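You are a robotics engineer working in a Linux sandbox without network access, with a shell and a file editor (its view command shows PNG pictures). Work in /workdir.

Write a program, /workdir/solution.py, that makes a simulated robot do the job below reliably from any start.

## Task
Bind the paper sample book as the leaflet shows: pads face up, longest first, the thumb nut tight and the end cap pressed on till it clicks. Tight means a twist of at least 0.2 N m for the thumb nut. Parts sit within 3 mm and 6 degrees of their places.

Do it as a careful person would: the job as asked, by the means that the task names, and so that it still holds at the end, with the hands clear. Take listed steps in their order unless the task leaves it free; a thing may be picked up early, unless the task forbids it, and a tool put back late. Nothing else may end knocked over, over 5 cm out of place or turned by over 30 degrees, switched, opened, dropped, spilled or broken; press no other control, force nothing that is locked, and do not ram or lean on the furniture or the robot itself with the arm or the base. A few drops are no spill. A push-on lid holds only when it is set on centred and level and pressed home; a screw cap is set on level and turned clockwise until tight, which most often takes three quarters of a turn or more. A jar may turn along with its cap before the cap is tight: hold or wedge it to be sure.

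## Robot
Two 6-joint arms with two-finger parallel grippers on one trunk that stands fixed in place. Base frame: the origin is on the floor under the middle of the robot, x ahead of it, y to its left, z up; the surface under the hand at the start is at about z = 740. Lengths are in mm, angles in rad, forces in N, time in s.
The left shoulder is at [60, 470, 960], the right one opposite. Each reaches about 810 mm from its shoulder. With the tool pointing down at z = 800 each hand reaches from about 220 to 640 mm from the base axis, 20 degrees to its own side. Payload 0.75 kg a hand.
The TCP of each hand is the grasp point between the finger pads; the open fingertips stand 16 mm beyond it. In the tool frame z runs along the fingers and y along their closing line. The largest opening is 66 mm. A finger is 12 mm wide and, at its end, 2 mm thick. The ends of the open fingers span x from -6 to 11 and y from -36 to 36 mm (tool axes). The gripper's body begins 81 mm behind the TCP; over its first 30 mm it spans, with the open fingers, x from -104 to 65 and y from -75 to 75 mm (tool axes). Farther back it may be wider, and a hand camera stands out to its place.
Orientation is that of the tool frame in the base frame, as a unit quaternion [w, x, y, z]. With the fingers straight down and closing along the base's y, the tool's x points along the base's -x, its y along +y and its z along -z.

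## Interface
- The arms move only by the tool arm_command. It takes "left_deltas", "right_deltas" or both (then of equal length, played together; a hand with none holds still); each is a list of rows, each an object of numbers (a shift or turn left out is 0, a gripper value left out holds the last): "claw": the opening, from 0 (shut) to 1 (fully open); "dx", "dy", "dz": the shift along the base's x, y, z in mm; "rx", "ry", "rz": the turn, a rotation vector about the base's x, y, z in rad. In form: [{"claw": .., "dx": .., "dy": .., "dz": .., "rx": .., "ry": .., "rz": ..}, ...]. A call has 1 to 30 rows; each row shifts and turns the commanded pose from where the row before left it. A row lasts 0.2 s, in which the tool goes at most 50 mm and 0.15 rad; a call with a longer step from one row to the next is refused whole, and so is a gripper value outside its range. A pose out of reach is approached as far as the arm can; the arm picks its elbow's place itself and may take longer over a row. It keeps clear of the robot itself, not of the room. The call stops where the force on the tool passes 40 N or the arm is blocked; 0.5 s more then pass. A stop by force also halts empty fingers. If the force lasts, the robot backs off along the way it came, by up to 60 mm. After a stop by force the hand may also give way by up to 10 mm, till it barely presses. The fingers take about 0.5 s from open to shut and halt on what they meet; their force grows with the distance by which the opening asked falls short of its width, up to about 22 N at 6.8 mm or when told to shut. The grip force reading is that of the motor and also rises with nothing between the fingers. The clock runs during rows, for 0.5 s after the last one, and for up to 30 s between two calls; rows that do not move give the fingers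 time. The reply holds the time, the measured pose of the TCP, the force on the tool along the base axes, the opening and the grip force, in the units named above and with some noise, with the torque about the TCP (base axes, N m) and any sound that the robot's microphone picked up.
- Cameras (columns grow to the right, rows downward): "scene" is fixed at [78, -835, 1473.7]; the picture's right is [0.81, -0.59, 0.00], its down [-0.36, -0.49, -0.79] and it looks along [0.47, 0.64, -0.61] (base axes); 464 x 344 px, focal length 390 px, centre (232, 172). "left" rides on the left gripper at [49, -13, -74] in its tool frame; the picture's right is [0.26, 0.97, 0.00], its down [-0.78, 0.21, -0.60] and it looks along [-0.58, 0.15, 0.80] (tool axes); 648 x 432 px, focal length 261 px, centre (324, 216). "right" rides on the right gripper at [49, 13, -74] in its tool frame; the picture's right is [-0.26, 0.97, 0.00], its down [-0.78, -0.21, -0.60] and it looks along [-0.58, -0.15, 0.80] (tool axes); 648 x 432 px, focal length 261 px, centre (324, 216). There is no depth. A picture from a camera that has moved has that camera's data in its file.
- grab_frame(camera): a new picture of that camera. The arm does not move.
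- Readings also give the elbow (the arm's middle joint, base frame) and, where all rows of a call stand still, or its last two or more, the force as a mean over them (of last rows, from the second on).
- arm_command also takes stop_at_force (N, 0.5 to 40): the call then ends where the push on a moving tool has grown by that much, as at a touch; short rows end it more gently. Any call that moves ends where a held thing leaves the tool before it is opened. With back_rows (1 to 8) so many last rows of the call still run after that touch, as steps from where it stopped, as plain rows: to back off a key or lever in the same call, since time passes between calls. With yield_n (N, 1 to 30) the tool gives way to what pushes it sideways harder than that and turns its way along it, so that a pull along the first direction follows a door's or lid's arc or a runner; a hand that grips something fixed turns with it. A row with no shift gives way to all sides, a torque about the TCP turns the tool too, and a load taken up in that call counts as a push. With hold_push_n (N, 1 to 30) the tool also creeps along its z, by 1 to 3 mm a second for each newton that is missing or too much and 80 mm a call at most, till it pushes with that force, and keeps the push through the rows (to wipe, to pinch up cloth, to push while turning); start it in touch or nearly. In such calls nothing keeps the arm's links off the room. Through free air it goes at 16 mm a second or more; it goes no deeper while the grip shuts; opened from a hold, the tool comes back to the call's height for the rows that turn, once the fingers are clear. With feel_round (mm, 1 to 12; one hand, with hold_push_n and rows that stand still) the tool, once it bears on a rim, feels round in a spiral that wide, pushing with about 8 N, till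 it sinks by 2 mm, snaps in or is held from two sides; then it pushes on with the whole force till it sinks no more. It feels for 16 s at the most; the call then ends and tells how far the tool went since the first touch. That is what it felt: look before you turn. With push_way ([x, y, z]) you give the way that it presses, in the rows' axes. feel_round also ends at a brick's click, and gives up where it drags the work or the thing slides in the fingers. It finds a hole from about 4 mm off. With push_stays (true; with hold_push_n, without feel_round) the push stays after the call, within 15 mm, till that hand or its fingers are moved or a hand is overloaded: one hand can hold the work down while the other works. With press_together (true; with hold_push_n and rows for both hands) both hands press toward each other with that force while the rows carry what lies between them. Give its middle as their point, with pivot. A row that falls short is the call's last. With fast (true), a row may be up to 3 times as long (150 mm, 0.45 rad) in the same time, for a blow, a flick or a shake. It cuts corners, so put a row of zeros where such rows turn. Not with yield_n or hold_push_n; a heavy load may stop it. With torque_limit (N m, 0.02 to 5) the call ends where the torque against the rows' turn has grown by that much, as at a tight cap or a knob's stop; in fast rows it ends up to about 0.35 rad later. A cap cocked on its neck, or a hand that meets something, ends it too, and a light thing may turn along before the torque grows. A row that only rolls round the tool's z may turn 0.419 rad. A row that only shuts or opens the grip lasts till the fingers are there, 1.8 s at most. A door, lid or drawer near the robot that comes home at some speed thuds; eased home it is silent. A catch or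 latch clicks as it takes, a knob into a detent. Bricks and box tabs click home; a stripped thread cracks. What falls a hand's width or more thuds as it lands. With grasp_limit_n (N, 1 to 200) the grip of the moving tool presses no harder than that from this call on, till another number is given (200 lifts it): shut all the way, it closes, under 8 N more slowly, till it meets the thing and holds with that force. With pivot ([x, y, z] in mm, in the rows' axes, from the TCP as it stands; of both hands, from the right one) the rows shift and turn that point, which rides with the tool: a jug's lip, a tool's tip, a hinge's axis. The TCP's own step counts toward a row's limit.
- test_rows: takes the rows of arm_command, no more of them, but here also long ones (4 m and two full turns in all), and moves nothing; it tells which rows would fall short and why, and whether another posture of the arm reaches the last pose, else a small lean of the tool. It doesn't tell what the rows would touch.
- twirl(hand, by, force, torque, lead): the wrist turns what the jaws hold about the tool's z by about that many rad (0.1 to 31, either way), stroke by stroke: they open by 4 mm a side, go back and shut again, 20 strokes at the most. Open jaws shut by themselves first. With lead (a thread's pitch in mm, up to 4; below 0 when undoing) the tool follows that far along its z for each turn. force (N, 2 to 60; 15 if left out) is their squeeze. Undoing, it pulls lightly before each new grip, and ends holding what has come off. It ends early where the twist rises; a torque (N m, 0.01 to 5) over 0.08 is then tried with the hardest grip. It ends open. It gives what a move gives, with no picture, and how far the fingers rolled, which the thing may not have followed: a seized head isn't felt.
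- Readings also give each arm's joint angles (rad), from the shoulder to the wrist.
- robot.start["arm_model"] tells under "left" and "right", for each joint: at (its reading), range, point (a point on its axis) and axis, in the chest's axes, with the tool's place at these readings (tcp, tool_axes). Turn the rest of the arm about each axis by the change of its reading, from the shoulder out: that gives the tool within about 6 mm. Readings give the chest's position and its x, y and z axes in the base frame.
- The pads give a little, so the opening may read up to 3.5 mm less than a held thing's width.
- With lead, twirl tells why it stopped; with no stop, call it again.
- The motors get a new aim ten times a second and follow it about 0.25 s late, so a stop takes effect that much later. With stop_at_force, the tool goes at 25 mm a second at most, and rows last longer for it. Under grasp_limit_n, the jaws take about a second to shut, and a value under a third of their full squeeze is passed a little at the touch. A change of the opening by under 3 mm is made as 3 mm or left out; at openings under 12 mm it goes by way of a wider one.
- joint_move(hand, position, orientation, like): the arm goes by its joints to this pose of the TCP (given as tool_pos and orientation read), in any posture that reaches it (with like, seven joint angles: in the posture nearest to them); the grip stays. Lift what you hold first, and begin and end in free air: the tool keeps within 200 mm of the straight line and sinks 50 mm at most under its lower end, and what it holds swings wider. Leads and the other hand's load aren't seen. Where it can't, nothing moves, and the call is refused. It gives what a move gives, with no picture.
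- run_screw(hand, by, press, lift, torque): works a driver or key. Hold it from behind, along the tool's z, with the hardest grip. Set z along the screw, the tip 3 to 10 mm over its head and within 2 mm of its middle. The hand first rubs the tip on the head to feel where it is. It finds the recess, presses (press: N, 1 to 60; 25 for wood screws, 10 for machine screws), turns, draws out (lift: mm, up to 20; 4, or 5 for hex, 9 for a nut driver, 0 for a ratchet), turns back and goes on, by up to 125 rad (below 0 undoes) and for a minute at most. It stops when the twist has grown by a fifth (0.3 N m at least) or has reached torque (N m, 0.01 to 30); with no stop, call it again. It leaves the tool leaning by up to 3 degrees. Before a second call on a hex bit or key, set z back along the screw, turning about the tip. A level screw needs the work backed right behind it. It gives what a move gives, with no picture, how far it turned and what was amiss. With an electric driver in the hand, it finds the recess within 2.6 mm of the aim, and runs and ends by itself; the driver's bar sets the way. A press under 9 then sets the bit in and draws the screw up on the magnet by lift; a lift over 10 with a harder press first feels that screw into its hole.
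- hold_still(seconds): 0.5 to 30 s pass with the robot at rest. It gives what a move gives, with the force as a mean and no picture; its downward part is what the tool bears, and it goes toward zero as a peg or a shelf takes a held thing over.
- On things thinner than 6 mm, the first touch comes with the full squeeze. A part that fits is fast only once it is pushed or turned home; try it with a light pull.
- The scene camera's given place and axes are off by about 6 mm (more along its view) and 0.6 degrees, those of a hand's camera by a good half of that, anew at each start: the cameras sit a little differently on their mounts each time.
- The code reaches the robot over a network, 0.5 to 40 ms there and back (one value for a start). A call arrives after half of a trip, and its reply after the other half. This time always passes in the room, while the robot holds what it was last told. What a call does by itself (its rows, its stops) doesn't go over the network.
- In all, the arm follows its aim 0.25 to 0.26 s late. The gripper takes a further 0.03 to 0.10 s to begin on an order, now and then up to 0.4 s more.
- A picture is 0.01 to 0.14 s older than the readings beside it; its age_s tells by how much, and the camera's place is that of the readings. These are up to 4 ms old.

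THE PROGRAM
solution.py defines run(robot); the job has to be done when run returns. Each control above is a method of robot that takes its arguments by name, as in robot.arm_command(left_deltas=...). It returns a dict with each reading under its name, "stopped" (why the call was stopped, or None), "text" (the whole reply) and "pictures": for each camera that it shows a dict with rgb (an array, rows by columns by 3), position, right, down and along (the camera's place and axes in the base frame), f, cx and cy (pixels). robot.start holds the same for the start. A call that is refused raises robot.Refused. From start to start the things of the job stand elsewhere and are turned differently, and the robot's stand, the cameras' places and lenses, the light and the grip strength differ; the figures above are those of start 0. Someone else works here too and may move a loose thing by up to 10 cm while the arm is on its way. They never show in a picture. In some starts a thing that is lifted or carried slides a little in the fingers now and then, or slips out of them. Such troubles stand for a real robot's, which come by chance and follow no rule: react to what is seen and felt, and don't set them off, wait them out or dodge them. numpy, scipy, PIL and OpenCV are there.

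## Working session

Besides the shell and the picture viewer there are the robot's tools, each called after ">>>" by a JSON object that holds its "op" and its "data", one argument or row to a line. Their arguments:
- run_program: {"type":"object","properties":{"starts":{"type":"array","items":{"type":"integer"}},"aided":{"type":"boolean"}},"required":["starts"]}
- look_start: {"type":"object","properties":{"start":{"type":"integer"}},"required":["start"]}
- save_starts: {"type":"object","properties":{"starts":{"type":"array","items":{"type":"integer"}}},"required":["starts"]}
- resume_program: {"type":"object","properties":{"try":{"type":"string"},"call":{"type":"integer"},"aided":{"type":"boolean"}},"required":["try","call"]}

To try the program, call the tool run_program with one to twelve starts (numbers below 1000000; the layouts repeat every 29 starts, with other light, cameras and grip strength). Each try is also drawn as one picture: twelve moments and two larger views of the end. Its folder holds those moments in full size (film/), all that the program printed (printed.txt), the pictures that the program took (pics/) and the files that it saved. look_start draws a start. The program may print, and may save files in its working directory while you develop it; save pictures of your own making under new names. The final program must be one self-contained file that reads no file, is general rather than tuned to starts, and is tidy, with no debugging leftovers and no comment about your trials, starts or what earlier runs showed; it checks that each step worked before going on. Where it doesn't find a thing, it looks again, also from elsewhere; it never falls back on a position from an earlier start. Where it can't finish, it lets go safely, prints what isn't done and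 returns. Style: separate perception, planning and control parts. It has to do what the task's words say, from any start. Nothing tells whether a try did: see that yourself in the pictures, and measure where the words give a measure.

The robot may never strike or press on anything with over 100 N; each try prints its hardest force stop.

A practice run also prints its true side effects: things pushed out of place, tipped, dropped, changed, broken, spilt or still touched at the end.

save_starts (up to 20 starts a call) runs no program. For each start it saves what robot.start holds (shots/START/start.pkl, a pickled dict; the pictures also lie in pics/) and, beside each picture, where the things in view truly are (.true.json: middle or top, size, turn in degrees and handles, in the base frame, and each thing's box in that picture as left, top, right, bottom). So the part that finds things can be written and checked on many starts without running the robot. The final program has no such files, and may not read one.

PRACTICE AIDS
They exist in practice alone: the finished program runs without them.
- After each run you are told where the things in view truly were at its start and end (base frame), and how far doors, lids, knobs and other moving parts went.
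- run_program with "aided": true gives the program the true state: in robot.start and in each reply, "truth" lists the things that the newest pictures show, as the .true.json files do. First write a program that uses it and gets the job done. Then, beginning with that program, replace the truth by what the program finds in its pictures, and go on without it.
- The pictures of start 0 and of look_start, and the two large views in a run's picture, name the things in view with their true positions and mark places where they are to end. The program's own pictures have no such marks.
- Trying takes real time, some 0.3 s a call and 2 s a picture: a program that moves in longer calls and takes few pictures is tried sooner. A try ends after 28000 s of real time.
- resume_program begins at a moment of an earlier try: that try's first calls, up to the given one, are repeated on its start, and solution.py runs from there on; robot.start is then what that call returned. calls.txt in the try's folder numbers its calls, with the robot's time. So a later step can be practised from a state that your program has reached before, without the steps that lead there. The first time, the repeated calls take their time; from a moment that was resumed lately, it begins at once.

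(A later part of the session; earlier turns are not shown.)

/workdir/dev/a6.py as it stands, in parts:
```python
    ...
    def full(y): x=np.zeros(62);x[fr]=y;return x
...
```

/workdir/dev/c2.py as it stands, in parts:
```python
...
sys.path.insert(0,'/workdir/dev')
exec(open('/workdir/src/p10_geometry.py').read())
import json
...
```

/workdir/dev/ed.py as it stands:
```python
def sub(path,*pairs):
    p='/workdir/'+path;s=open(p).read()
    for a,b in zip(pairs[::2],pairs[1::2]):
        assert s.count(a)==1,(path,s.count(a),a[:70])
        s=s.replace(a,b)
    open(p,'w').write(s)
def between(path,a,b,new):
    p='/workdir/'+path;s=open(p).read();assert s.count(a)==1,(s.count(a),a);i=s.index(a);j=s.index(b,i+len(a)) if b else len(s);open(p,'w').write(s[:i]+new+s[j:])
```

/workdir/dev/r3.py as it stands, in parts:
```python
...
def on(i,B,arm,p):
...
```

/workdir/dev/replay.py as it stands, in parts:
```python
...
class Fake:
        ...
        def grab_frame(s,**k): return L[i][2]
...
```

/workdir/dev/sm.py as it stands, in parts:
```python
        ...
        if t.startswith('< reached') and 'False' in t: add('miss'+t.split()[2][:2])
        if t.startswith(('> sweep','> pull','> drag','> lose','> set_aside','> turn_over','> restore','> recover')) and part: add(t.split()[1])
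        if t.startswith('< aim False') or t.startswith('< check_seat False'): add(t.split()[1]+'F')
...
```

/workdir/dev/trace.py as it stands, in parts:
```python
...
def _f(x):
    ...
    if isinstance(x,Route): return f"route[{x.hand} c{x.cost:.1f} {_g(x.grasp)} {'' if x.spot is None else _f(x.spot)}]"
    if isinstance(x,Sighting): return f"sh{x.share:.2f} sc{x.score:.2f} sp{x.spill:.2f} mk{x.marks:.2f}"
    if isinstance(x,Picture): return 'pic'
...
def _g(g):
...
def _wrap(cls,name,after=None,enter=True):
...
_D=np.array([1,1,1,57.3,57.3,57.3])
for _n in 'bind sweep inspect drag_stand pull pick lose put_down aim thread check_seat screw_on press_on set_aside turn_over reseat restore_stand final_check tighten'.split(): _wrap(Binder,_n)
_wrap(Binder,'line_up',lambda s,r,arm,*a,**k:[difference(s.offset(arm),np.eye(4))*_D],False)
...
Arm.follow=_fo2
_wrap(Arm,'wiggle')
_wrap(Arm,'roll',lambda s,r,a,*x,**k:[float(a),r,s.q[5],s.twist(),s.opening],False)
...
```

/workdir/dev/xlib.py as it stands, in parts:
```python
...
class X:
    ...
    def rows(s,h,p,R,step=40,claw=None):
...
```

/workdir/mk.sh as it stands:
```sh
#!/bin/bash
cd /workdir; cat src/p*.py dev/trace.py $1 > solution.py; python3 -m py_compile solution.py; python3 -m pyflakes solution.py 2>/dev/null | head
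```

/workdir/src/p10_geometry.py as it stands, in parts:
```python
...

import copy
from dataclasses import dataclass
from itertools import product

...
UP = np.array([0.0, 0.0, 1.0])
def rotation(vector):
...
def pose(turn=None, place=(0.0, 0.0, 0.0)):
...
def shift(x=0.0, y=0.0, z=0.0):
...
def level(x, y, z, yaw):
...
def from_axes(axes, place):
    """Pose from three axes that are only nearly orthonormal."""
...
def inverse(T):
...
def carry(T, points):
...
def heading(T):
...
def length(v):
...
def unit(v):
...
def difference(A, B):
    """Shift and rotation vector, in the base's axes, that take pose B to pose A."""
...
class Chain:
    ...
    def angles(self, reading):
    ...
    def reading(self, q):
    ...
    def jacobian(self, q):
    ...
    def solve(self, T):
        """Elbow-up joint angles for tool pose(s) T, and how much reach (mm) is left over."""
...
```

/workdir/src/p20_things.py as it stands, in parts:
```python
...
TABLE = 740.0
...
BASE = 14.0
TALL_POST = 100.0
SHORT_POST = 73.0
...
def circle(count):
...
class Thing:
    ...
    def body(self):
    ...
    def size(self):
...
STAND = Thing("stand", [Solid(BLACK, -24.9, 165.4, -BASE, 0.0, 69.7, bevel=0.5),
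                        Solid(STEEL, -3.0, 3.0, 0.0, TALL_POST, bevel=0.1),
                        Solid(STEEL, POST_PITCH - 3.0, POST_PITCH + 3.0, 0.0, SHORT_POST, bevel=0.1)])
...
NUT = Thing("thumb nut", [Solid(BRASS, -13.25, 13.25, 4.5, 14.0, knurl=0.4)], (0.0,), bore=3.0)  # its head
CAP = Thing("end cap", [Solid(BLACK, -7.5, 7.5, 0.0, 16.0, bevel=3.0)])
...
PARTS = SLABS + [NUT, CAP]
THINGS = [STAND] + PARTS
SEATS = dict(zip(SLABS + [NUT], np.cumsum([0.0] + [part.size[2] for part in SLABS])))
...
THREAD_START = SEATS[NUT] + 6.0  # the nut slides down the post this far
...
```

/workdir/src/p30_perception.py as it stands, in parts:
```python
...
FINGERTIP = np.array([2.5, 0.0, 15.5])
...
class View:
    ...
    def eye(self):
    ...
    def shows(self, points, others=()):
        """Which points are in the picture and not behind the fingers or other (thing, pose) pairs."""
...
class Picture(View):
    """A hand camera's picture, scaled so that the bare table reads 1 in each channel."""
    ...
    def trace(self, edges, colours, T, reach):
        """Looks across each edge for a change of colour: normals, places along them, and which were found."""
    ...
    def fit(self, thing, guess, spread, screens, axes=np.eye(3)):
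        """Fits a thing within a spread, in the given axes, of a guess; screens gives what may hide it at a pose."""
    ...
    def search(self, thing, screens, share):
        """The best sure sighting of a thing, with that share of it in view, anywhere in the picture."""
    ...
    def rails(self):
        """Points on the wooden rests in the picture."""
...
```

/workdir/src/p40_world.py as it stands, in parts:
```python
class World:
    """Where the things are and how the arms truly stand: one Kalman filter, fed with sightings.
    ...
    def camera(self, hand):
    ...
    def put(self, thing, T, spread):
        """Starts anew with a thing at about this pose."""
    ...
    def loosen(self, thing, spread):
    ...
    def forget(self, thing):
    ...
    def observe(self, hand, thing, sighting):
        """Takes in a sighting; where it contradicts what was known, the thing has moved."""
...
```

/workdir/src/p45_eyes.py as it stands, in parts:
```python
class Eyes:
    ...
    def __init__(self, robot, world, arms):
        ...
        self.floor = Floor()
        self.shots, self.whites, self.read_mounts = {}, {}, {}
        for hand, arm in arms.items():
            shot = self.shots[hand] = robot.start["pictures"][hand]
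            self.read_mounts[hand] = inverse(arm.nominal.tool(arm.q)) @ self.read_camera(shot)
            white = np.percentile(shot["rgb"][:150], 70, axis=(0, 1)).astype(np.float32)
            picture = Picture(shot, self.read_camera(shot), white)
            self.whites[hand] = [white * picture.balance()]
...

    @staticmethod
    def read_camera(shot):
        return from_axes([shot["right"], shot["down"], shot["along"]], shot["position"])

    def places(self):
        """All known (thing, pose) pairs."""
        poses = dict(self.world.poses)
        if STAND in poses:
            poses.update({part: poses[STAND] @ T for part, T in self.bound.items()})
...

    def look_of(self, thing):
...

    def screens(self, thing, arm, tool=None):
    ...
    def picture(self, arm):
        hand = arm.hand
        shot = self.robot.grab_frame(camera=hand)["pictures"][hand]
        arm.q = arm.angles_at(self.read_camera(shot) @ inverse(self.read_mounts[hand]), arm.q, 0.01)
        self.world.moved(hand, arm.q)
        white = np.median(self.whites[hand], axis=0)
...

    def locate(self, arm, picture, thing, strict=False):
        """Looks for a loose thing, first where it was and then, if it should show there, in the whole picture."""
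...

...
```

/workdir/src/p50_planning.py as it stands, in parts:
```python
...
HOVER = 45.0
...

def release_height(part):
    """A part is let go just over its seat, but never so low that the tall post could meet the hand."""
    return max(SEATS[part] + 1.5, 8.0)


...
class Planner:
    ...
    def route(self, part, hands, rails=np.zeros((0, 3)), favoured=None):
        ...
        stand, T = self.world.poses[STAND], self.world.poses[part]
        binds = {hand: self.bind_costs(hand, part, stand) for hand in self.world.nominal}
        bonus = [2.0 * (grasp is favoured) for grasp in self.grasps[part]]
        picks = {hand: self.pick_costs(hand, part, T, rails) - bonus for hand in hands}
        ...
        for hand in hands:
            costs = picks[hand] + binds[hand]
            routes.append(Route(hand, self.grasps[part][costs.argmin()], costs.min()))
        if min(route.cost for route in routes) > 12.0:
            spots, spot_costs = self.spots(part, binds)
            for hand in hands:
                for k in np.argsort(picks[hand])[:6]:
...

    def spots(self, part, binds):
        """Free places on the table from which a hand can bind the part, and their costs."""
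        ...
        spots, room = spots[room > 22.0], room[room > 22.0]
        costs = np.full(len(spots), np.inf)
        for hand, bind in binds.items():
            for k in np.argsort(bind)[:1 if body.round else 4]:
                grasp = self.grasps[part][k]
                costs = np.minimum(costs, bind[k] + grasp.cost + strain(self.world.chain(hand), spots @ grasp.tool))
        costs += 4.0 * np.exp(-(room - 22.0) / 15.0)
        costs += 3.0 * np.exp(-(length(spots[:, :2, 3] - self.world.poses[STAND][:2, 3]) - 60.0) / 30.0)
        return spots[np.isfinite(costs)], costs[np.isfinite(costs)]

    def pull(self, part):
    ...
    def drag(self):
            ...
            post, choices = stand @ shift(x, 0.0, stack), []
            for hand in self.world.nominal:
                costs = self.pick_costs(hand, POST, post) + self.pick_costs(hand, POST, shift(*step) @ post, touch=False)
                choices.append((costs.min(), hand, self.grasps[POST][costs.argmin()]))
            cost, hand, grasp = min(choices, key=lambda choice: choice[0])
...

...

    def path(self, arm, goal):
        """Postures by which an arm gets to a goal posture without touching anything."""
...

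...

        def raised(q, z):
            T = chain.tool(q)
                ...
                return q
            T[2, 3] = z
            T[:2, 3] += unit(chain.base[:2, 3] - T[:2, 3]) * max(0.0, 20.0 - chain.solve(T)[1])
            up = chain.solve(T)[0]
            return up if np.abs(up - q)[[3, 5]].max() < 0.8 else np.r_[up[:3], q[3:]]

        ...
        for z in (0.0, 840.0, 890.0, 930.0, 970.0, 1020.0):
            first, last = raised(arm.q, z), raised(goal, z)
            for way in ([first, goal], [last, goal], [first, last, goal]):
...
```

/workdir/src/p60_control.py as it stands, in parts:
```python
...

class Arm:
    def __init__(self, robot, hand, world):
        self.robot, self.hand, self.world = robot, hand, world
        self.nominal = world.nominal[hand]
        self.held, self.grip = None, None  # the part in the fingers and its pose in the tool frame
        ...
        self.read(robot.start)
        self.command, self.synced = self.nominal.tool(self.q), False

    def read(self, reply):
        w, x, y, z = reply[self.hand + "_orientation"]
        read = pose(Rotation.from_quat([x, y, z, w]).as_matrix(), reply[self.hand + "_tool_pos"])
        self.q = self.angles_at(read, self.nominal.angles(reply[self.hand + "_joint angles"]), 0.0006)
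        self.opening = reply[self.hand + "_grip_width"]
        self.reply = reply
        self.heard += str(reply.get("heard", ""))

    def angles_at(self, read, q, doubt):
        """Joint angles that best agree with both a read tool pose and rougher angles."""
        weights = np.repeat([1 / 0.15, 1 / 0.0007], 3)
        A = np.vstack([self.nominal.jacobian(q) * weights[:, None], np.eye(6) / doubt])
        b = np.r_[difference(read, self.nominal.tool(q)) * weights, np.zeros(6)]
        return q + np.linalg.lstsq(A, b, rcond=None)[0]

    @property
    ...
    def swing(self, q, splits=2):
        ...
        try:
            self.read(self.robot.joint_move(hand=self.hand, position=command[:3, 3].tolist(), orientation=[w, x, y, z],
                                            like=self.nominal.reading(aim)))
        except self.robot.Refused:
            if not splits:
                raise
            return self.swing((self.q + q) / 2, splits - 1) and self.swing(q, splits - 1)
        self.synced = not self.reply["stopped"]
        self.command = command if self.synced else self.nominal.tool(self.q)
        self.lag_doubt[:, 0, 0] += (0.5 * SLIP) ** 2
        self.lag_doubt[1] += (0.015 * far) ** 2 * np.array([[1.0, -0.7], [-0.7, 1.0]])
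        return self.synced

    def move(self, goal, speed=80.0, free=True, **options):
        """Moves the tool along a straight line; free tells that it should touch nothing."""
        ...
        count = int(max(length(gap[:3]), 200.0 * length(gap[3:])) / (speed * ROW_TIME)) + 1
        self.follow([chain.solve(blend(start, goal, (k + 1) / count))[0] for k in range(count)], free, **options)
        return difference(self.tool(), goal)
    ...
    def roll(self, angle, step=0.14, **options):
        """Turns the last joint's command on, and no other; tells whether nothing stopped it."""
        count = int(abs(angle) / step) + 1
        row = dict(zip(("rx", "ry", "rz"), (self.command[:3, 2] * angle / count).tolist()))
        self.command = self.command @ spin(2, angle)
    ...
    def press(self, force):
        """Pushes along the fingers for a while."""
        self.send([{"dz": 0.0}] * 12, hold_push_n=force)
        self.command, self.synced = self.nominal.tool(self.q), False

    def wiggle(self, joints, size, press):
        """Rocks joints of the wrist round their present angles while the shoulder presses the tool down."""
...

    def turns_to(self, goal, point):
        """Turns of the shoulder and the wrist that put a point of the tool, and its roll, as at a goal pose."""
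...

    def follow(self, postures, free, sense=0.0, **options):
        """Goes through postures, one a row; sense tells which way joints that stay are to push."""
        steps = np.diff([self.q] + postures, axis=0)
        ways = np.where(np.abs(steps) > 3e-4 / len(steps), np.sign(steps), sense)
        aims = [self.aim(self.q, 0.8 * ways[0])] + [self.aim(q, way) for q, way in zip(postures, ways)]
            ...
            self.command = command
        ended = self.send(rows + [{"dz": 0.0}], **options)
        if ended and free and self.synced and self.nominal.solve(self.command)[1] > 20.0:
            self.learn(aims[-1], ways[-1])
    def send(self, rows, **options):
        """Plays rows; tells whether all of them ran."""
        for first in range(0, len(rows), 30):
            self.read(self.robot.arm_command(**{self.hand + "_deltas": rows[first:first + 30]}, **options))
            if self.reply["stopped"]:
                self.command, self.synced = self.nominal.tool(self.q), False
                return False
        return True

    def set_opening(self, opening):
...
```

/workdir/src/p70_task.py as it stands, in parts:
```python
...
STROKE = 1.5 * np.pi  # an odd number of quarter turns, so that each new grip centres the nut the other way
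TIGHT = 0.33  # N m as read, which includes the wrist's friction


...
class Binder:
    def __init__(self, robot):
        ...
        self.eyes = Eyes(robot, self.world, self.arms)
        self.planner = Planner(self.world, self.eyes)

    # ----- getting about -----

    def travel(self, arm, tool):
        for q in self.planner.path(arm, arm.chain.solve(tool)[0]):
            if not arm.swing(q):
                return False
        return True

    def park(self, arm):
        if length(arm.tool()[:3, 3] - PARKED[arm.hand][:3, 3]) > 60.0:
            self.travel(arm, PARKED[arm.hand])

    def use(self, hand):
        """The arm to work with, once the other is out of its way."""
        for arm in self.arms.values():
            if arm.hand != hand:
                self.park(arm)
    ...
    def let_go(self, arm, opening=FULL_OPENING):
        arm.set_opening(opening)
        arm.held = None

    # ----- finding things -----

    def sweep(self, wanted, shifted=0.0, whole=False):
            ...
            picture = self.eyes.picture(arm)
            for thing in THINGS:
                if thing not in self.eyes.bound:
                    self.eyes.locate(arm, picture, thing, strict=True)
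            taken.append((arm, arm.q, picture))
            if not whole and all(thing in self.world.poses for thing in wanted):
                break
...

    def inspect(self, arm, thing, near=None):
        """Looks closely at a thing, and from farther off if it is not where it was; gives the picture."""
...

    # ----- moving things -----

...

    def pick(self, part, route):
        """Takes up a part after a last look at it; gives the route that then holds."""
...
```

```bash
cd /workdir && mkdir -p old && cp -r src old/src_021 && cd dev && python3 - <<'E'
from ed import *
# ---------------- control
sub('src/p60_control.py',
'''

class Arm:
''','''

class Dropped(Exception):
    """The held part has left the fingers."""


class Arm:
''',
'''        self.command, self.synced = self.nominal.tool(self.q), False

    def read(self, reply):
        w, x, y, z = reply[self.hand + "_orientation"]
        read = pose(Rotation.from_quat([x, y, z, w]).as_matrix(), reply[self.hand + "_tool_pos"])
        self.q = self.angles_at(read, self.nominal.angles(reply[self.hand + "_joint angles"]), 0.0006)
        self.opening = reply[self.hand + "_grip_width"]
        self.reply = reply
        self.heard += str(reply.get("heard", ""))

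    def angles_at(self, read, q, doubt):
        """Joint angles that best agree with both a read tool pose and rougher angles."""
        weights = np.repeat([1 / 0.15, 1 / 0.0007], 3)
        A = np.vstack([self.nominal.jacobian(q) * weights[:, None], np.eye(6) / doubt])
        b = np.r_[difference(read, self.nominal.tool(q)) * weights, np.zeros(6)]
        return q + np.linalg.lstsq(A, b, rcond=None)[0]
''','''        self.command = self.nominal.tool(self.q)
        self.synced = False  # whether the robot's commanded pose is known to be that
        self.swaying = False

    def read(self, reply):
        """Takes as joint angles those that best agree with both the read angles and the read tool pose."""
        w, x, y, z = reply[self.hand + "_orientation"]
        read = pose(Rotation.from_quat([x, y, z, w]).as_matrix(), reply[self.hand + "_tool_pos"])
        q = self.nominal.angles(reply[self.hand + "_joint angles"])
        weights = np.repeat([1 / 0.15, 1 / 0.0007], 3)
        A = np.vstack([self.nominal.jacobian(q) * weights[:, None], np.eye(6) / 0.0006])
        b = np.r_[difference(read, self.nominal.tool(q)) * weights, np.zeros(6)]
        self.q = q + np.linalg.lstsq(A, b, rcond=None)[0]
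        self.opening = reply[self.hand + "_grip_width"]
        self.reply = reply
        self.heard += str(reply.get("heard", ""))

    def take(self, reply, guided=False):
        """Takes in the reply to a motion, which the robot may have guided by force; tells whether it ran through."""
        self.read(reply)
        if reply["stopped"] or guided:
            self.command, self.synced = self.nominal.tool(self.q), False
        if self.held and self.opening < min(self.held.size[:2]) - 8.0:
            raise Dropped(self)
        return not reply["stopped"]
''',
'''            self.read(self.robot.joint_move(hand=self.hand, position=command[:3, 3].tolist(), orientation=[w, x, y, z],
                                            like=self.nominal.reading(aim)))
        except self.robot.Refused:
            if not splits:
                raise
            return self.swing((self.q + q) / 2, splits - 1) and self.swing(q, splits - 1)
        self.synced = not self.reply["stopped"]
        self.command = command if self.synced else self.nominal.tool(self.q)
''','''            reply = self.robot.joint_move(hand=self.hand, position=command[:3, 3].tolist(), orientation=[w, x, y, z],
                                          like=self.nominal.reading(aim))
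        except self.robot.Refused:
            return splits > 0 and self.swing((self.q + q) / 2, splits - 1) and self.swing(q, splits - 1)
        self.command, self.synced, self.swaying = command, True, True
''',
'''        return self.synced

''','''        return self.take(reply)

    def come_to_rest(self):
        if self.swaying:
            self.swaying = False
            self.take(self.robot.hold_still(seconds=0.5))

    def relax(self, push=0.0):
        """Takes the load off the joints' friction, but for a share of it by which the shoulder pushes down."""
        self.follow([self.q], False, push * np.eye(6)[1])

''',
'''        self.send([{"dz": 0.0}] * 12, hold_push_n=force)
        self.command, self.synced = self.nominal.tool(self.q), False
''','''        self.send([{"dz": 0.0}] * 12, hold_push_n=force)
''',
'''        steps = np.diff([self.q] + postures, axis=0)
''','''        if not self.synced:
            self.swing(self.q, 0)
        steps = np.diff([self.q] + postures, axis=0)
''',
'''        for first in range(0, len(rows), 30):
            self.read(self.robot.arm_command(**{self.hand + "_deltas": rows[first:first + 30]}, **options))
            if self.reply["stopped"]:
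                self.command, self.synced = self.nominal.tool(self.q), False
                return False
        return True
''','''        self.swaying = False
        return all(self.take(self.robot.arm_command(**{self.hand + "_deltas": rows[first:first + 30]}, **options),
                             "hold_push_n" in options) for first in range(0, len(rows), 30))
''',
'''    def move(self, goal, speed=80.0, free=True, **options):''','''    def move(self, goal, speed=80.0, free=True):''',
'''for k in range(count)], free, **options)''','''for k in range(count)], free)''',
'''    def follow(self, postures, free, sense=0.0, **options):''','''    def follow(self, postures, free, sense=0.0):''',
'''self.send(rows + [{"dz": 0.0}], **options)
        if ended''','''self.send(rows + [{"dz": 0.0}])
        if ended''',
'''        """Turns the last joint's command on, and no other; tells whether nothing stopped it."""
''','''        """Turns the last joint's command on, and no other; tells whether nothing stopped it."""
        step = step if self.synced else min(step, 0.14)
''')
between('src/p60_control.py','    def wiggle(','    def turns_to','''    def feel_round(self):
        """Feels in a small spiral for the place where what is held sinks."""
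        self.send([{"dz": 0.0}] * 3, hold_push_n=8.0, feel_round=4.0, push_way=[0.0, 0.0, -1.0])

    def lower(self, drop, speed=20.0):
        """Lowers the tool by the shoulder alone."""
        self.turn(np.eye(6)[1] * -drop / self.chain.jacobian(self.q)[2, 1], speed, free=False)

''')
# ---------------- eyes
sub('src/p45_eyes.py',
'''        self.shots, self.whites, self.read_mounts = {}, {}, {}
''','''        self.shots, self.whites = {}, {}
''',
'''            self.read_mounts[hand] = inverse(arm.nominal.tool(arm.q)) @ self.read_camera(shot)
''','',
'''Picture(shot, self.read_camera(shot), white)''','''Picture(shot, from_axes([shot["right"], shot["down"], shot["along"]], shot["position"]), white)''',
'''    @staticmethod
    def read_camera(shot):
        return from_axes([shot["right"], shot["down"], shot["along"]], shot["position"])

''','',
'''        shot = self.robot.grab_frame(camera=hand)["pictures"][hand]
        arm.q = arm.angles_at(self.read_camera(shot) @ inverse(self.read_mounts[hand]), arm.q, 0.01)
''','''        arm.come_to_rest()
        shot = self.robot.grab_frame(camera=hand)["pictures"][hand]
''')
between('src/p45_eyes.py','    def locate(',None,'''    def expected(self, arm, picture, thing):
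        """A fit of a thing near where it is thought to be."""
        spread = self.world.spread(arm.hand, thing) + np.array([2.0] * 3 + [0.01] * 3)
        return picture.fit(self.look_of(thing), self.world.poses[thing], np.minimum(spread, [12.0] * 3 + [0.15] * 3),
                           self.screens(thing, arm))

    def accept(self, arm, picture, thing, sighting):
        self.world.observe(arm.hand, thing, sighting)
        picture.camera = self.world.camera(arm.hand)

    def locate(self, arm, picture, thing, strict=False):
        """Looks for a loose thing, first where it was and then, if it should show there, in the whole picture."""
        look, sighting = self.look_of(thing), None
        if thing in self.world.poses:
            if picture.shows(carry(self.world.poses[thing], thing.body.rim)).mean() < (0.6 if strict else 0.1):
                return False
            sighting = self.expected(arm, picture, thing)
        if not (sighting and (sighting.sure or sighting.score > 0.85)):
            elsewhere = picture.search(look, self.screens(thing, arm), 0.8 if strict and look is thing else 0.3)
            sighting = max(filter(None, [sighting, elsewhere]), key=lambda s: s.merit, default=None)
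        if not (sighting and (sighting.sure if strict else sighting.fair)):
            return False
        self.accept(arm, picture, thing, sighting)
        return True

    def survey(self, arm, picture, things):
        for thing in things:
            if thing not in self.bound and all(thing is not other.held for other in self.arms.values()):
                self.locate(arm, picture, thing, strict=True)

    def follow_stand(self, arm, picture):
        """Takes in where the stand has got to, as far as it shows beside a part on its posts."""
        self.world.loosen(STAND, [0.7, 0.7, 0.0, 0.0, 0.0, 0.01])
        sighting = self.expected(arm, picture, STAND)
        if sighting and sighting.fair and sighting.score > 0.8:
            self.accept(arm, picture, STAND, sighting)

    def measure_grip(self, arm, picture):
        """Finds how the held part sits in the fingers; only a clearly better fit shows that it has slid or turned."""
        part, tool = arm.held, arm.tool()
        pivot = tool @ shift(*FINGERTIP)
        kept, slid = [0.3] * 3 + [0.005] * 3, [2.5, 0.8, 2.5, 0.015, 0.02 if part.body.round else 0.06, 0.015]
        trials = [(np.zeros(3), kept), (np.zeros(3), slid)]
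        if not part.body.round:
            trials += [((0.0, pitch, 0.0), slid) for pitch in (0.2, -0.2, 0.45, -0.45)]
            trials += [(yaw * arm.grip[:3, 2], [2.5, 1.5, 2.5, 0.04, 0.06, 0.04]) for yaw in (0.06, -0.06, 0.14, -0.14)]
        best = None
        for turn, spread in trials:
            guess = pivot @ pose(rotation(turn)) @ inverse(pivot) @ tool @ arm.grip
            sighting = picture.fit(part, guess, spread, self.screens(part, arm), tool[:3, :3])
            if sighting and sighting.score > (best.score + 0.08 if best else 0.0):
                best = sighting
            if best and best.score > (0.92 if spread is kept else 0.8):
                break
        if best and best.fair:
            arm.grip = inverse(tool) @ best.pose
        return bool(best and best.fair)

    def on_stand(self, arm, picture, part, guess, spread):
        """The pose in the stand's frame in which a part is seen near a guess, if it is."""
        stand = self.world.poses[STAND]
        sighting = picture.fit(part, stand @ guess, spread, self.screens(part, arm))
        return inverse(stand) @ sighting.pose if sighting and sighting.score > 0.45 else None
''')
# ---------------- planning
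sub('src/p50_planning.py',
'''def release_height(part):
    """A part is let go just over its seat, but never so low that the tall post could meet the hand."""
    return max(SEATS[part] + 1.5, 8.0)
''','''def release_height(part, grip=None):
    """A part is let go just over its seat, with the fingertips clear of that and the hand clear of the tall post."""
    tips = 0.0 if grip is None else carry(inverse(grip), TIP_CORNERS)[:, 2].min()
    return max(SEATS[part] + 1.5, 8.0) + max(0.0, -tips)
''',
'''        binds = {hand: self.bind_costs(hand, part, stand) for hand in self.world.nominal}
        bonus''','''        bonus''',
'''            costs = picks[hand] + binds[hand]
''','''            costs = picks[hand] + self.bind_costs(hand, part, stand)
''',
'''self.spots(part, binds)
''','''self.spots(part)
''',
'''    def spots(self, part, binds):''','''    def aside(self, arm):
        """A free spot on which the held part can be put down as it now sits in the fingers."""
        spots, costs = self.spots(arm.held)
        tools = spots @ inverse(arm.grip)
        costs = np.minimum(costs, 30.0) + strain(arm.chain, tools) + length(tools[:, :2, 3] - arm.tool()[:2, 3]) / 500.0
        return spots[costs.argmin()] if np.isfinite(costs).any() else None

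    def spots(self, part):''',
'''        for hand, bind in binds.items():
''','''        for hand in self.world.nominal:
            bind = self.bind_costs(hand, part, self.world.poses[STAND])
''',
'''        return spots[np.isfinite(costs)], costs[np.isfinite(costs)]
''','''        return spots, costs
''')
# ---------------- task
sub('src/p70_task.py','''TIGHT = 0.33  # N m as read, which includes the wrist's friction
''','''TIGHT = 0.3  # N m; half as much again as is asked for, since the readings are rough
''')
between('src/p70_task.py','    def travel(','    def park(','''    def travel(self, arm, tool):
        for _ in range(3):
            if all(arm.swing(q) for q in self.planner.path(arm, arm.chain.solve(tool)[0])):
                return
            arm.move(self.planner.raised(arm.chain, arm.tool(), arm.tool()[2, 3] + 50.0), free=False)
        raise Stuck(f"the {arm.hand} arm's way is blocked")

    def rise(self, arm):
        """Goes straight up till the hand, and what it holds, is above the posts."""
        top = TABLE + BASE + TALL_POST + 36.0
        if arm.tool()[2, 3] < top - 3.0:
            arm.move(self.planner.raised(arm.chain, arm.tool(), top), 120.0, free=False)

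''')
sub('src/p50_planning.py','''    def path(self, arm, goal):''','''    @staticmethod
    def raised(chain, tool, z):
        """A tool pose lifted to a height, and drawn in as far as it must be to stay within reach."""
        T = shift(z=z - tool[2, 3]) @ tool
        T[:2, 3] += unit(chain.base[:2, 3] - T[:2, 3]) * max(0.0, 6.0 - chain.solve(T)[1])
        return T

    def path(self, arm, goal):''',
'''            T[2, 3] = z
            T[:2, 3] += unit(chain.base[:2, 3] - T[:2, 3]) * max(0.0, 20.0 - chain.solve(T)[1])
            up = chain.solve(T)[0]
''','''            up = chain.solve(self.raised(chain, T, z, 20.0))[0]
''','def raised(chain, tool, z):','def raised(chain, tool, z, spare=6.0):','max(0.0, 6.0 - chain.solve(T)[1])','max(0.0, spare - chain.solve(T)[1])',
'        def raised(q, z):','        def high(q, z):','raised(arm.q, z), raised(goal, z)','high(arm.q, z), high(goal, z)')
sub('src/p70_task.py','''        arm.set_opening(opening)
        arm.held = None
''','''        arm.held = None
        arm.set_opening(opening)
''','''            for thing in THINGS:
                if thing not in self.eyes.bound:
                    self.eyes.locate(arm, picture, thing, strict=True)
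            taken.append((arm, arm.q, picture))
''','''            self.eyes.survey(arm, picture, THINGS)
            taken += [] if arm.held else [(arm, arm.q, picture)]
''')
between('src/p70_task.py','    def inspect(','    # ----- moving things','''    def looks(self, arm, thing, near=None):
        """Pictures that show a thing: a close one, then two from farther off and from different sides."""
        if not arm.held and arm.opening < FULL_OPENING - 5.0:
            arm.set_opening(FULL_OPENING)
        tried = []
        for wide in (False, True, True):
            views = [T for T in self.planner.views(arm, thing, near, wide=wide)
                     if all(length(difference(T, other)[3:]) > 0.9 for other in tried)]
            if views:
                tried += views[:wide]
                self.travel(arm, views[0])
                picture = self.eyes.picture(arm)
                if self.eyes.locate(arm, picture, thing, strict=wide):
                    yield picture

    def inspect(self, arm, thing, near=None):
        """A picture that shows a thing; without one, the thing counts as lost."""
        picture = next(self.looks(arm, thing, near), None)
        if picture is None:
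            self.world.forget(thing)
        return picture

''')
between('src/p70_task.py','    def pick(',None,'''    def approach(self, arm, part, route):
        """Goes over a part and looks at it and its neighbours from there; gives the route that then holds."""
        picture = self.inspect(arm, part, self.world.poses[part] @ route.grasp.tool)
        if picture:
            self.eyes.survey(arm, picture, [thing for thing in self.world.poses if thing is not part])
        for _ in range(3):
            route = picture and self.planner.route(part, [arm.hand], picture.rails(), route.grasp)
            if not route:
                return None
            hover = backed(self.world.poses[part] @ route.grasp.tool, HOVER)
            gap = difference(hover, arm.tool())
            if length(gap[:3]) < 25.0 and length(gap[3:]) < 0.2:
                break
            self.travel(arm, hover)
            closer = self.eyes.picture(arm)
            if not self.eyes.locate(arm, closer, part):
                break
            picture = closer
        return route

    def straddle(self, arm, tool):
        """Brings the open fingers down round a part; tells whether they got there."""
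        arm.move(backed(tool, 14.0))
        for _ in range(3):
            if length(arm.move(backed(tool, 7.0), 40.0)[:2]) < 2.0:
                break
        high = arm.move(tool, 30.0, free=False)[2]
        if high > 1.0:
            arm.lower(min(high, 6.0))
        return (arm.tool() - tool)[2, 3] < 3.5

    def pick(self, arm, part, grasp):
        """Takes up a part; tells whether it sits in the fingers."""
        lay = self.world.poses[part]
        tool = lay @ grasp.tool
        if grasp.opening < arm.opening - 3.0:
            arm.set_opening(grasp.opening)
        if self.straddle(arm, tool):
            arm.set_opening(0.0)
            if -2.5 < grasp.width - arm.opening < 5.0:
                self.world.forget(part)
                arm.held, arm.grip = part, inverse(arm.tool()) @ tool @ inverse(grasp.held)
                arm.grip[1, 3] = inverse(grasp.held)[1, 3]
                arm.move(self.planner.lifted(arm), free=False)
                if self.eyes.measure_grip(arm, self.eyes.picture(arm)) or part.body.round:
                    return True
                arm.move(tool, 40.0, free=False)
            self.let_go(arm, grasp.opening)
        arm.move(backed(tool, HOVER), free=False)
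        self.world.put(part, lay, [8.0] * 3 + [0.1] * 3)
        return False

    def put_down(self, arm, spot):
        part = arm.held
        self.travel(arm, shift(z=35.0) @ spot @ inverse(arm.grip))
        self.eyes.measure_grip(arm, self.eyes.picture(arm))
        arm.move(shift(z=10.0) @ spot @ inverse(arm.grip))
        arm.move(shift(z=0.3) @ spot @ inverse(arm.grip), 30.0, free=False)
        self.world.put(part, arm.tool() @ arm.grip, [3.0] * 3 + [0.03] * 3)
        self.let_go(arm, arm.opening + 20.0)
        arm.move(backed(arm.tool(), HOVER), free=False)

    def set_aside(self, arm):
        """Puts the held part down on a free spot, so that it can be taken anew."""
        self.rise(arm)
        self.find(STAND)
        spot = self.planner.aside(self.use(arm.hand))
        if spot is None:
            raise Stuck(f"there is no room to put the {arm.held.name} down")
        self.put_down(arm, spot)

    # ----- binding -----

    def over_posts(self, arm, height, aside=(0.0, 0.0), turn=0.0):
        """The tool pose that has the held part in line with the posts, at a height over the base."""
        seat = self.world.poses[STAND] @ level(*aside, height, turn)
        if arm.held.body.round:
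            return self.planner.upright(arm.hand, seat[:3, 3], 0.0) @ shift(*-arm.grip[:3, 3])
        return seat @ inverse(arm.grip)

    def offset(self, arm):
        """The held part's pose in the stand's frame."""
        return inverse(self.world.poses[STAND]) @ arm.tool() @ arm.grip

    def on_post(self, arm, height=TALL_POST - 2.3):
        """Whether the held part is in line with the tall post and below a height."""
        x, y, z = self.offset(arm)[:3, 3]
        return np.hypot(x, y) < 4.5 and z < height

    def reached(self, arm, height):
        """Looks whether the held part has got down the tall post to a height."""
        picture = self.eyes.picture(arm)
        self.eyes.measure_grip(arm, picture)
        self.eyes.follow_stand(arm, picture)
        return self.on_post(arm, height + 2.2)

    def aim(self, arm):
        """Sees the stand and the held part in one picture, from just beside the posts; tells whether it can go on."""
        for attempt in range(4):
            tools = np.array([self.over_posts(arm, TALL_POST + high, far * way[:2])
                              for high in (22.0, 36.0) for far in (14.0, 28.0, 45.0) for way in circle(8)])
            views = self.planner.views(arm, STAND, self.over_posts(arm, TALL_POST), tools)
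            if not views:
                break
            self.travel(arm, views[attempt % len(views)])
            picture = self.eyes.picture(arm)
            self.eyes.measure_grip(arm, picture)
            before = self.world.poses[STAND]
            if not self.eyes.locate(arm, picture, STAND):
                self.inspect(arm, STAND)
                self.find(STAND)
                self.use(arm.hand)
            elif length(self.world.poses[STAND][:3, 3] - before[:3, 3]) < 20.0:
                ends = [self.over_posts(arm, z) for z in (TALL_POST + 8.0, release_height(arm.held, arm.grip))]
                return np.isfinite(strain(arm.chain, np.array(ends))).all()
        return False

    def line_up(self, arm):
        """Brings the held part to where a turn of the shoulder alone sets it on the tall post."""
        goal, hole = self.over_posts(arm, TALL_POST), arm.grip[:3, 3]
        q = arm.chain.solve(goal)[0]
        q[1] += 8.0 / arm.chain.jacobian(q)[2, 1]
        arm.move(arm.chain.tool(q), 60.0)
        for allowed in np.linspace(0.5, 1.0, 5):
            wrist = arm.turns_to(goal, hole) * [0, 0, 0, 1, 1, 1]
            miss = length(arm.chain.jacobian(arm.q)[:3] @ wrist)
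            if miss > 3.5 or self.offset(arm)[2, 3] < TALL_POST + 2.5:
                arm.move(arm.chain.tool(q), 30.0)
            elif miss > allowed:
                arm.turn(wrist)
            else:
                break

    def mount(self, arm):
        """Gets the held part's hole onto the tall post: by sight, and by feel where that is not enough."""
        for _ in range(3):
            if not self.aim(arm):
                return False
            self.line_up(arm)
            arm.lower(self.offset(arm)[2, 3] - TALL_POST + 4.5)
            if self.reached(arm, TALL_POST - 4.5):
                return True
            arm.feel_round()
            if self.reached(arm, TALL_POST - 4.5):
                return True
            self.rise(arm)
        return False

    def thread(self, arm):
        """Brings a pad, the cover or the plate from the tall post's tip down both posts."""
        bottom = release_height(arm.held, arm.grip)
        past = max(SHORT_POST - 5.0, bottom - 1.0)
        for turn in (0.0, 0.0, 0.02, -0.02, 0.04, -0.04):
            if self.on_post(arm, past):
                break
            arm.move(self.over_posts(arm, SHORT_POST + 4.0, turn=turn), 50.0, free=False)
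            arm.move(self.over_posts(arm, past, turn=turn), 20.0, free=False)
            if self.reached(arm, past):
                break
        else:
            return False
        arm.move(self.over_posts(arm, release_height(arm.held, arm.grip)), 50.0, free=False)
        return True

    def slip_on(self, arm):
        """Brings the nut down to just over the thread."""
        if not self.on_post(arm, THREAD_START + 12.0):
            arm.move(self.over_posts(arm, THREAD_START + 2.0), 30.0, free=False)
        return True

    def press_on(self, arm):
        """Presses the cap home, harder and harder till it clicks."""
        arm.lower(max(0.0, self.offset(arm)[2, 3] - SEATS[CAP]))
        for force in (10.0, 16.0, 23.0, 30.0):
            if "snap" not in arm.heard:
                arm.press(force)
        return "snap" in arm.heard

    def regrip(self, arm, nut):
        """Shuts the fingers on the nut where it is seen near a guess, in the stand's frame; gives that pose."""
        for _ in range(3):
            picture = self.eyes.picture(arm)
            self.eyes.follow_stand(arm, picture)
            seen = self.eyes.on_stand(arm, picture, NUT, nut, [2.0, 2.0, 3.0] + [0.005] * 3)
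            nut = nut if seen is None else shift(*seen[:3, 3])
            goal = self.planner.upright(arm.hand, carry(self.world.poses[STAND] @ nut, NUT_GRIP * UP), arm.q[5])
            if np.abs(difference(goal, arm.tool())[:3]).max() < 1.5:
                break
            arm.move(goal, 30.0)
        arm.relax(0.3)
        arm.set_opening(0.0)
        return nut if NUT.size[0] - arm.opening < 8.0 else None

    def stroke(self, arm, friction):
        """Turns the nut clockwise through one stroke, in small steps while it bears; tells whether it is tight."""
        while arm.q[5] < STROKE / 2 - 0.1 and not arm.roll(STROKE / 2 - arm.q[5], torque_limit=0.12):
            twists = []
            while arm.q[5] < STROKE / 2 + 0.45 and (len(twists) < 4 or np.mean(twists[-4:]) > 0.1):
                arm.roll(0.03)
                twists.append(arm.twist() - friction)
                if sum(twists[-3:]) / 3 > TIGHT or sum(twists[-12:]) / 12 > 0.8 * TIGHT:
                    return True
                if len(twists) > 30:
                    return False
        return False

    def tighten(self, arm):
        """Screws down the nut that lies loose on the thread; tells whether it was there."""
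        nut, frictions = shift(z=THREAD_START), []
        for _ in range(20):
            arm.relax()
            arm.roll(-STROKE / 2 - arm.q[5], 0.4)
            frictions.append(-arm.twist())
            nut = self.regrip(arm, nut)
            tight = nut is not None and self.stroke(arm, max(0.0, np.mean(frictions)))
            seated = tight and nut[2, 3] < SEATS[NUT] + 2.5
            if tight and not seated:  # it binds on the thread: back off and start it anew
                arm.roll(-STROKE / 2 - arm.q[5])
            self.let_go(arm, NUT.size[0] + 18.0)
            if seated or nut is None:
                return seated
        raise Stuck("the thumb nut does not get tight")

    def check_seat(self, arm, part):
        """Looks whether a pad, the cover or the plate lies in its place on the stand."""
        seat = self.eyes.bound[part]
        for picture in self.looks(arm, STAND):
            seen = self.eyes.on_stand(arm, picture, part, seat, [0.5, 0.5, 2.0, 0.02, 0.02, 0.02])
            if seen is not None:
                miss = difference(seen, seat)
                if length(miss[:2]) < 2.5 and abs(miss[2]) < 3.0 and length(miss[3:]) < 0.08:
                    return True
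        return False

    def finish(self, arm):
        """Lets go of a part that is on the posts and sees it home; tells whether it is."""
        part = arm.held
        self.let_go(arm, part.size[1] + 19.0)
        self.eyes.bound[part] = shift(z=SEATS[part])
        home = self.tighten(arm) if part is NUT else part is not CAP or "snap" in arm.heard
        self.rise(arm)
        if home and (part.body.round or self.check_seat(arm, part)):
            return True
        self.world.put(part, self.world.poses[STAND] @ self.eyes.bound.pop(part), World.UNKNOWN)
        self.inspect(arm, part)
        return False

    def recover(self, arm):
        """Sees to a part that has left the fingers; tells whether it ends in its place."""
        if STAND in self.world.poses and self.on_post(arm):
            return self.finish(arm)
        part, last = arm.held, arm.tool() @ arm.grip
        self.let_go(arm)
        self.world.put(part, level(*last[:2, 3], TABLE, heading(last)), World.UNKNOWN)
        self.inspect(arm, part)
        return False

    def attempt(self, part):
        """Takes a part one stage on: nearer, to a handier spot, or to its place; tells whether it is there."""
        self.bring_stand()
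        self.find(part)
        route = self.planner.route(part, list(self.arms))
        if route is None:
            self.pull(part)
            return False
        arm = self.use(route.hand)
        route = self.approach(arm, part, route)
        if route is None or not self.pick(arm, part, route.grasp):
            return False
        if route.spot is not None:
            self.put_down(arm, route.spot)
            return False
        arm.heard = ""
        if self.mount(arm) and {NUT: self.slip_on, CAP: self.press_on}.get(part, self.thread)(arm):
            return self.finish(arm)
        self.set_aside(arm)
        return False

    def bind(self, part):
        for _ in range(12):
            try:
                home = self.attempt(part)
            except Dropped as drop:
                home = self.recover(*drop.args)
            if home:
                return
        raise Stuck(f"the {part.name} would not go on")

    def work(self):
        self.sweep(THINGS, whole=True)
        for part in PARTS:
            self.bind(part)

    def withdraw(self):
        """Puts down what is still held and takes the hands away."""
        for arm in self.arms.values():
            with suppress(Stuck, Dropped):
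                if arm.held:
                    self.set_aside(arm)
            with suppress(Stuck, Dropped):
                self.rise(arm)
                self.park(arm)


def run(robot):
    binder = Binder(robot)
    try:
        binder.work()
    except Stuck as trouble:
        missing = ", ".join(part.name for part in PARTS if part not in binder.eyes.bound)
        print(f"Stopped, because {trouble}. Not done: {missing}.")
    else:
        print("The book is bound.")
    finally:
        binder.withdraw()
''')
sub('src/p10_geometry.py','import copy\n','import copy\nfrom contextlib import suppress\n')
sub('dev/trace.py',"'bind sweep inspect drag_stand pull pick lose put_down aim thread check_seat screw_on press_on set_aside turn_over reseat restore_stand final_check tighten'","'bind sweep inspect drag_stand pull approach pick recover put_down aim thread check_seat press_on set_aside turn_over restore_stand tighten withdraw'",
"_wrap(Arm,'wiggle')","_wrap(Arm,'feel_round');_wrap(Eyes,'on_stand',lambda s,r,arm,pic,part,*a:[part,None if r is None else difference(r,np.eye(4))*_D],False)",
"    if isinstance(x,Sighting)","    if isinstance(x,Grasp): return _g(x)\n    if isinstance(x,Sighting)")
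sub('dev/sm.py',"'> lose'","'> feel'")
E
cd /workdir && ./mk.sh; cat dev/r3.py
```

```text
from replay import *
ims=[]
def on(i,B,arm,p):
    if i in map(int,sys.argv[2:]):
        S=B.world.poses[STAND];g=p.fit(STAND,S,[2.]*3+[.02]*3,B.eyes.screens(STAND,arm));part=list(B.eyes.bound)[-1]
        h=p.fit(part,S@B.eyes.bound[part],[2.]*3+[.03]*3,B.eyes.screens(part,arm))
        print(i,g and (np.array([g.share,g.score,g.spill,g.marks]),difference(g.pose,S)),h and(np.array([h.share,h.score]),difference(h.pose,S@B.eyes.bound[part])))
        ims.append(draw(p,[g,h],2)[:600,250:1050])
replay(sys.argv[1],stop=int(sys.argv[-1]),onpic=on);sheet(ims,2)
```

```bash
cd /workdir/dev && python3 - <<'E'
from ed import *
sub('src/p70_task.py','''        self.planner = Planner(self.world, self.eyes)
''','''        self.planner = Planner(self.world, self.eyes)
        self.to_do = list(PARTS)
''','''        for part in PARTS:
            self.bind(part)
''','''        while self.to_do:
            self.bind(self.to_do[0])
            del self.to_do[0]
''','''        missing = ", ".join(part.name for part in PARTS if part not in binder.eyes.bound)
        print(f"Stopped, because {trouble}. Not done: {missing}.")
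''','''        print(f"Stopped, because {trouble}. Not done: {', '.join(part.name for part in binder.to_do)}.")
''','''        self.rise(arm)
        self.find(STAND)
        spot = self.planner.aside(self.use(arm.hand))
''','''        self.rise(arm)
        spot = self.planner.aside(self.use(arm.hand))
''')
sub('src/p50_planning.py','''        costs = np.full(len(spots), np.inf)
        for hand in self.world.nominal:
''','''        costs = np.full(len(spots), np.inf)
        if STAND not in self.world.poses:
            return spots, costs
        for hand in self.world.nominal:
''')
E
cd /workdir && ./mk.sh
```

```text
(no output)
```

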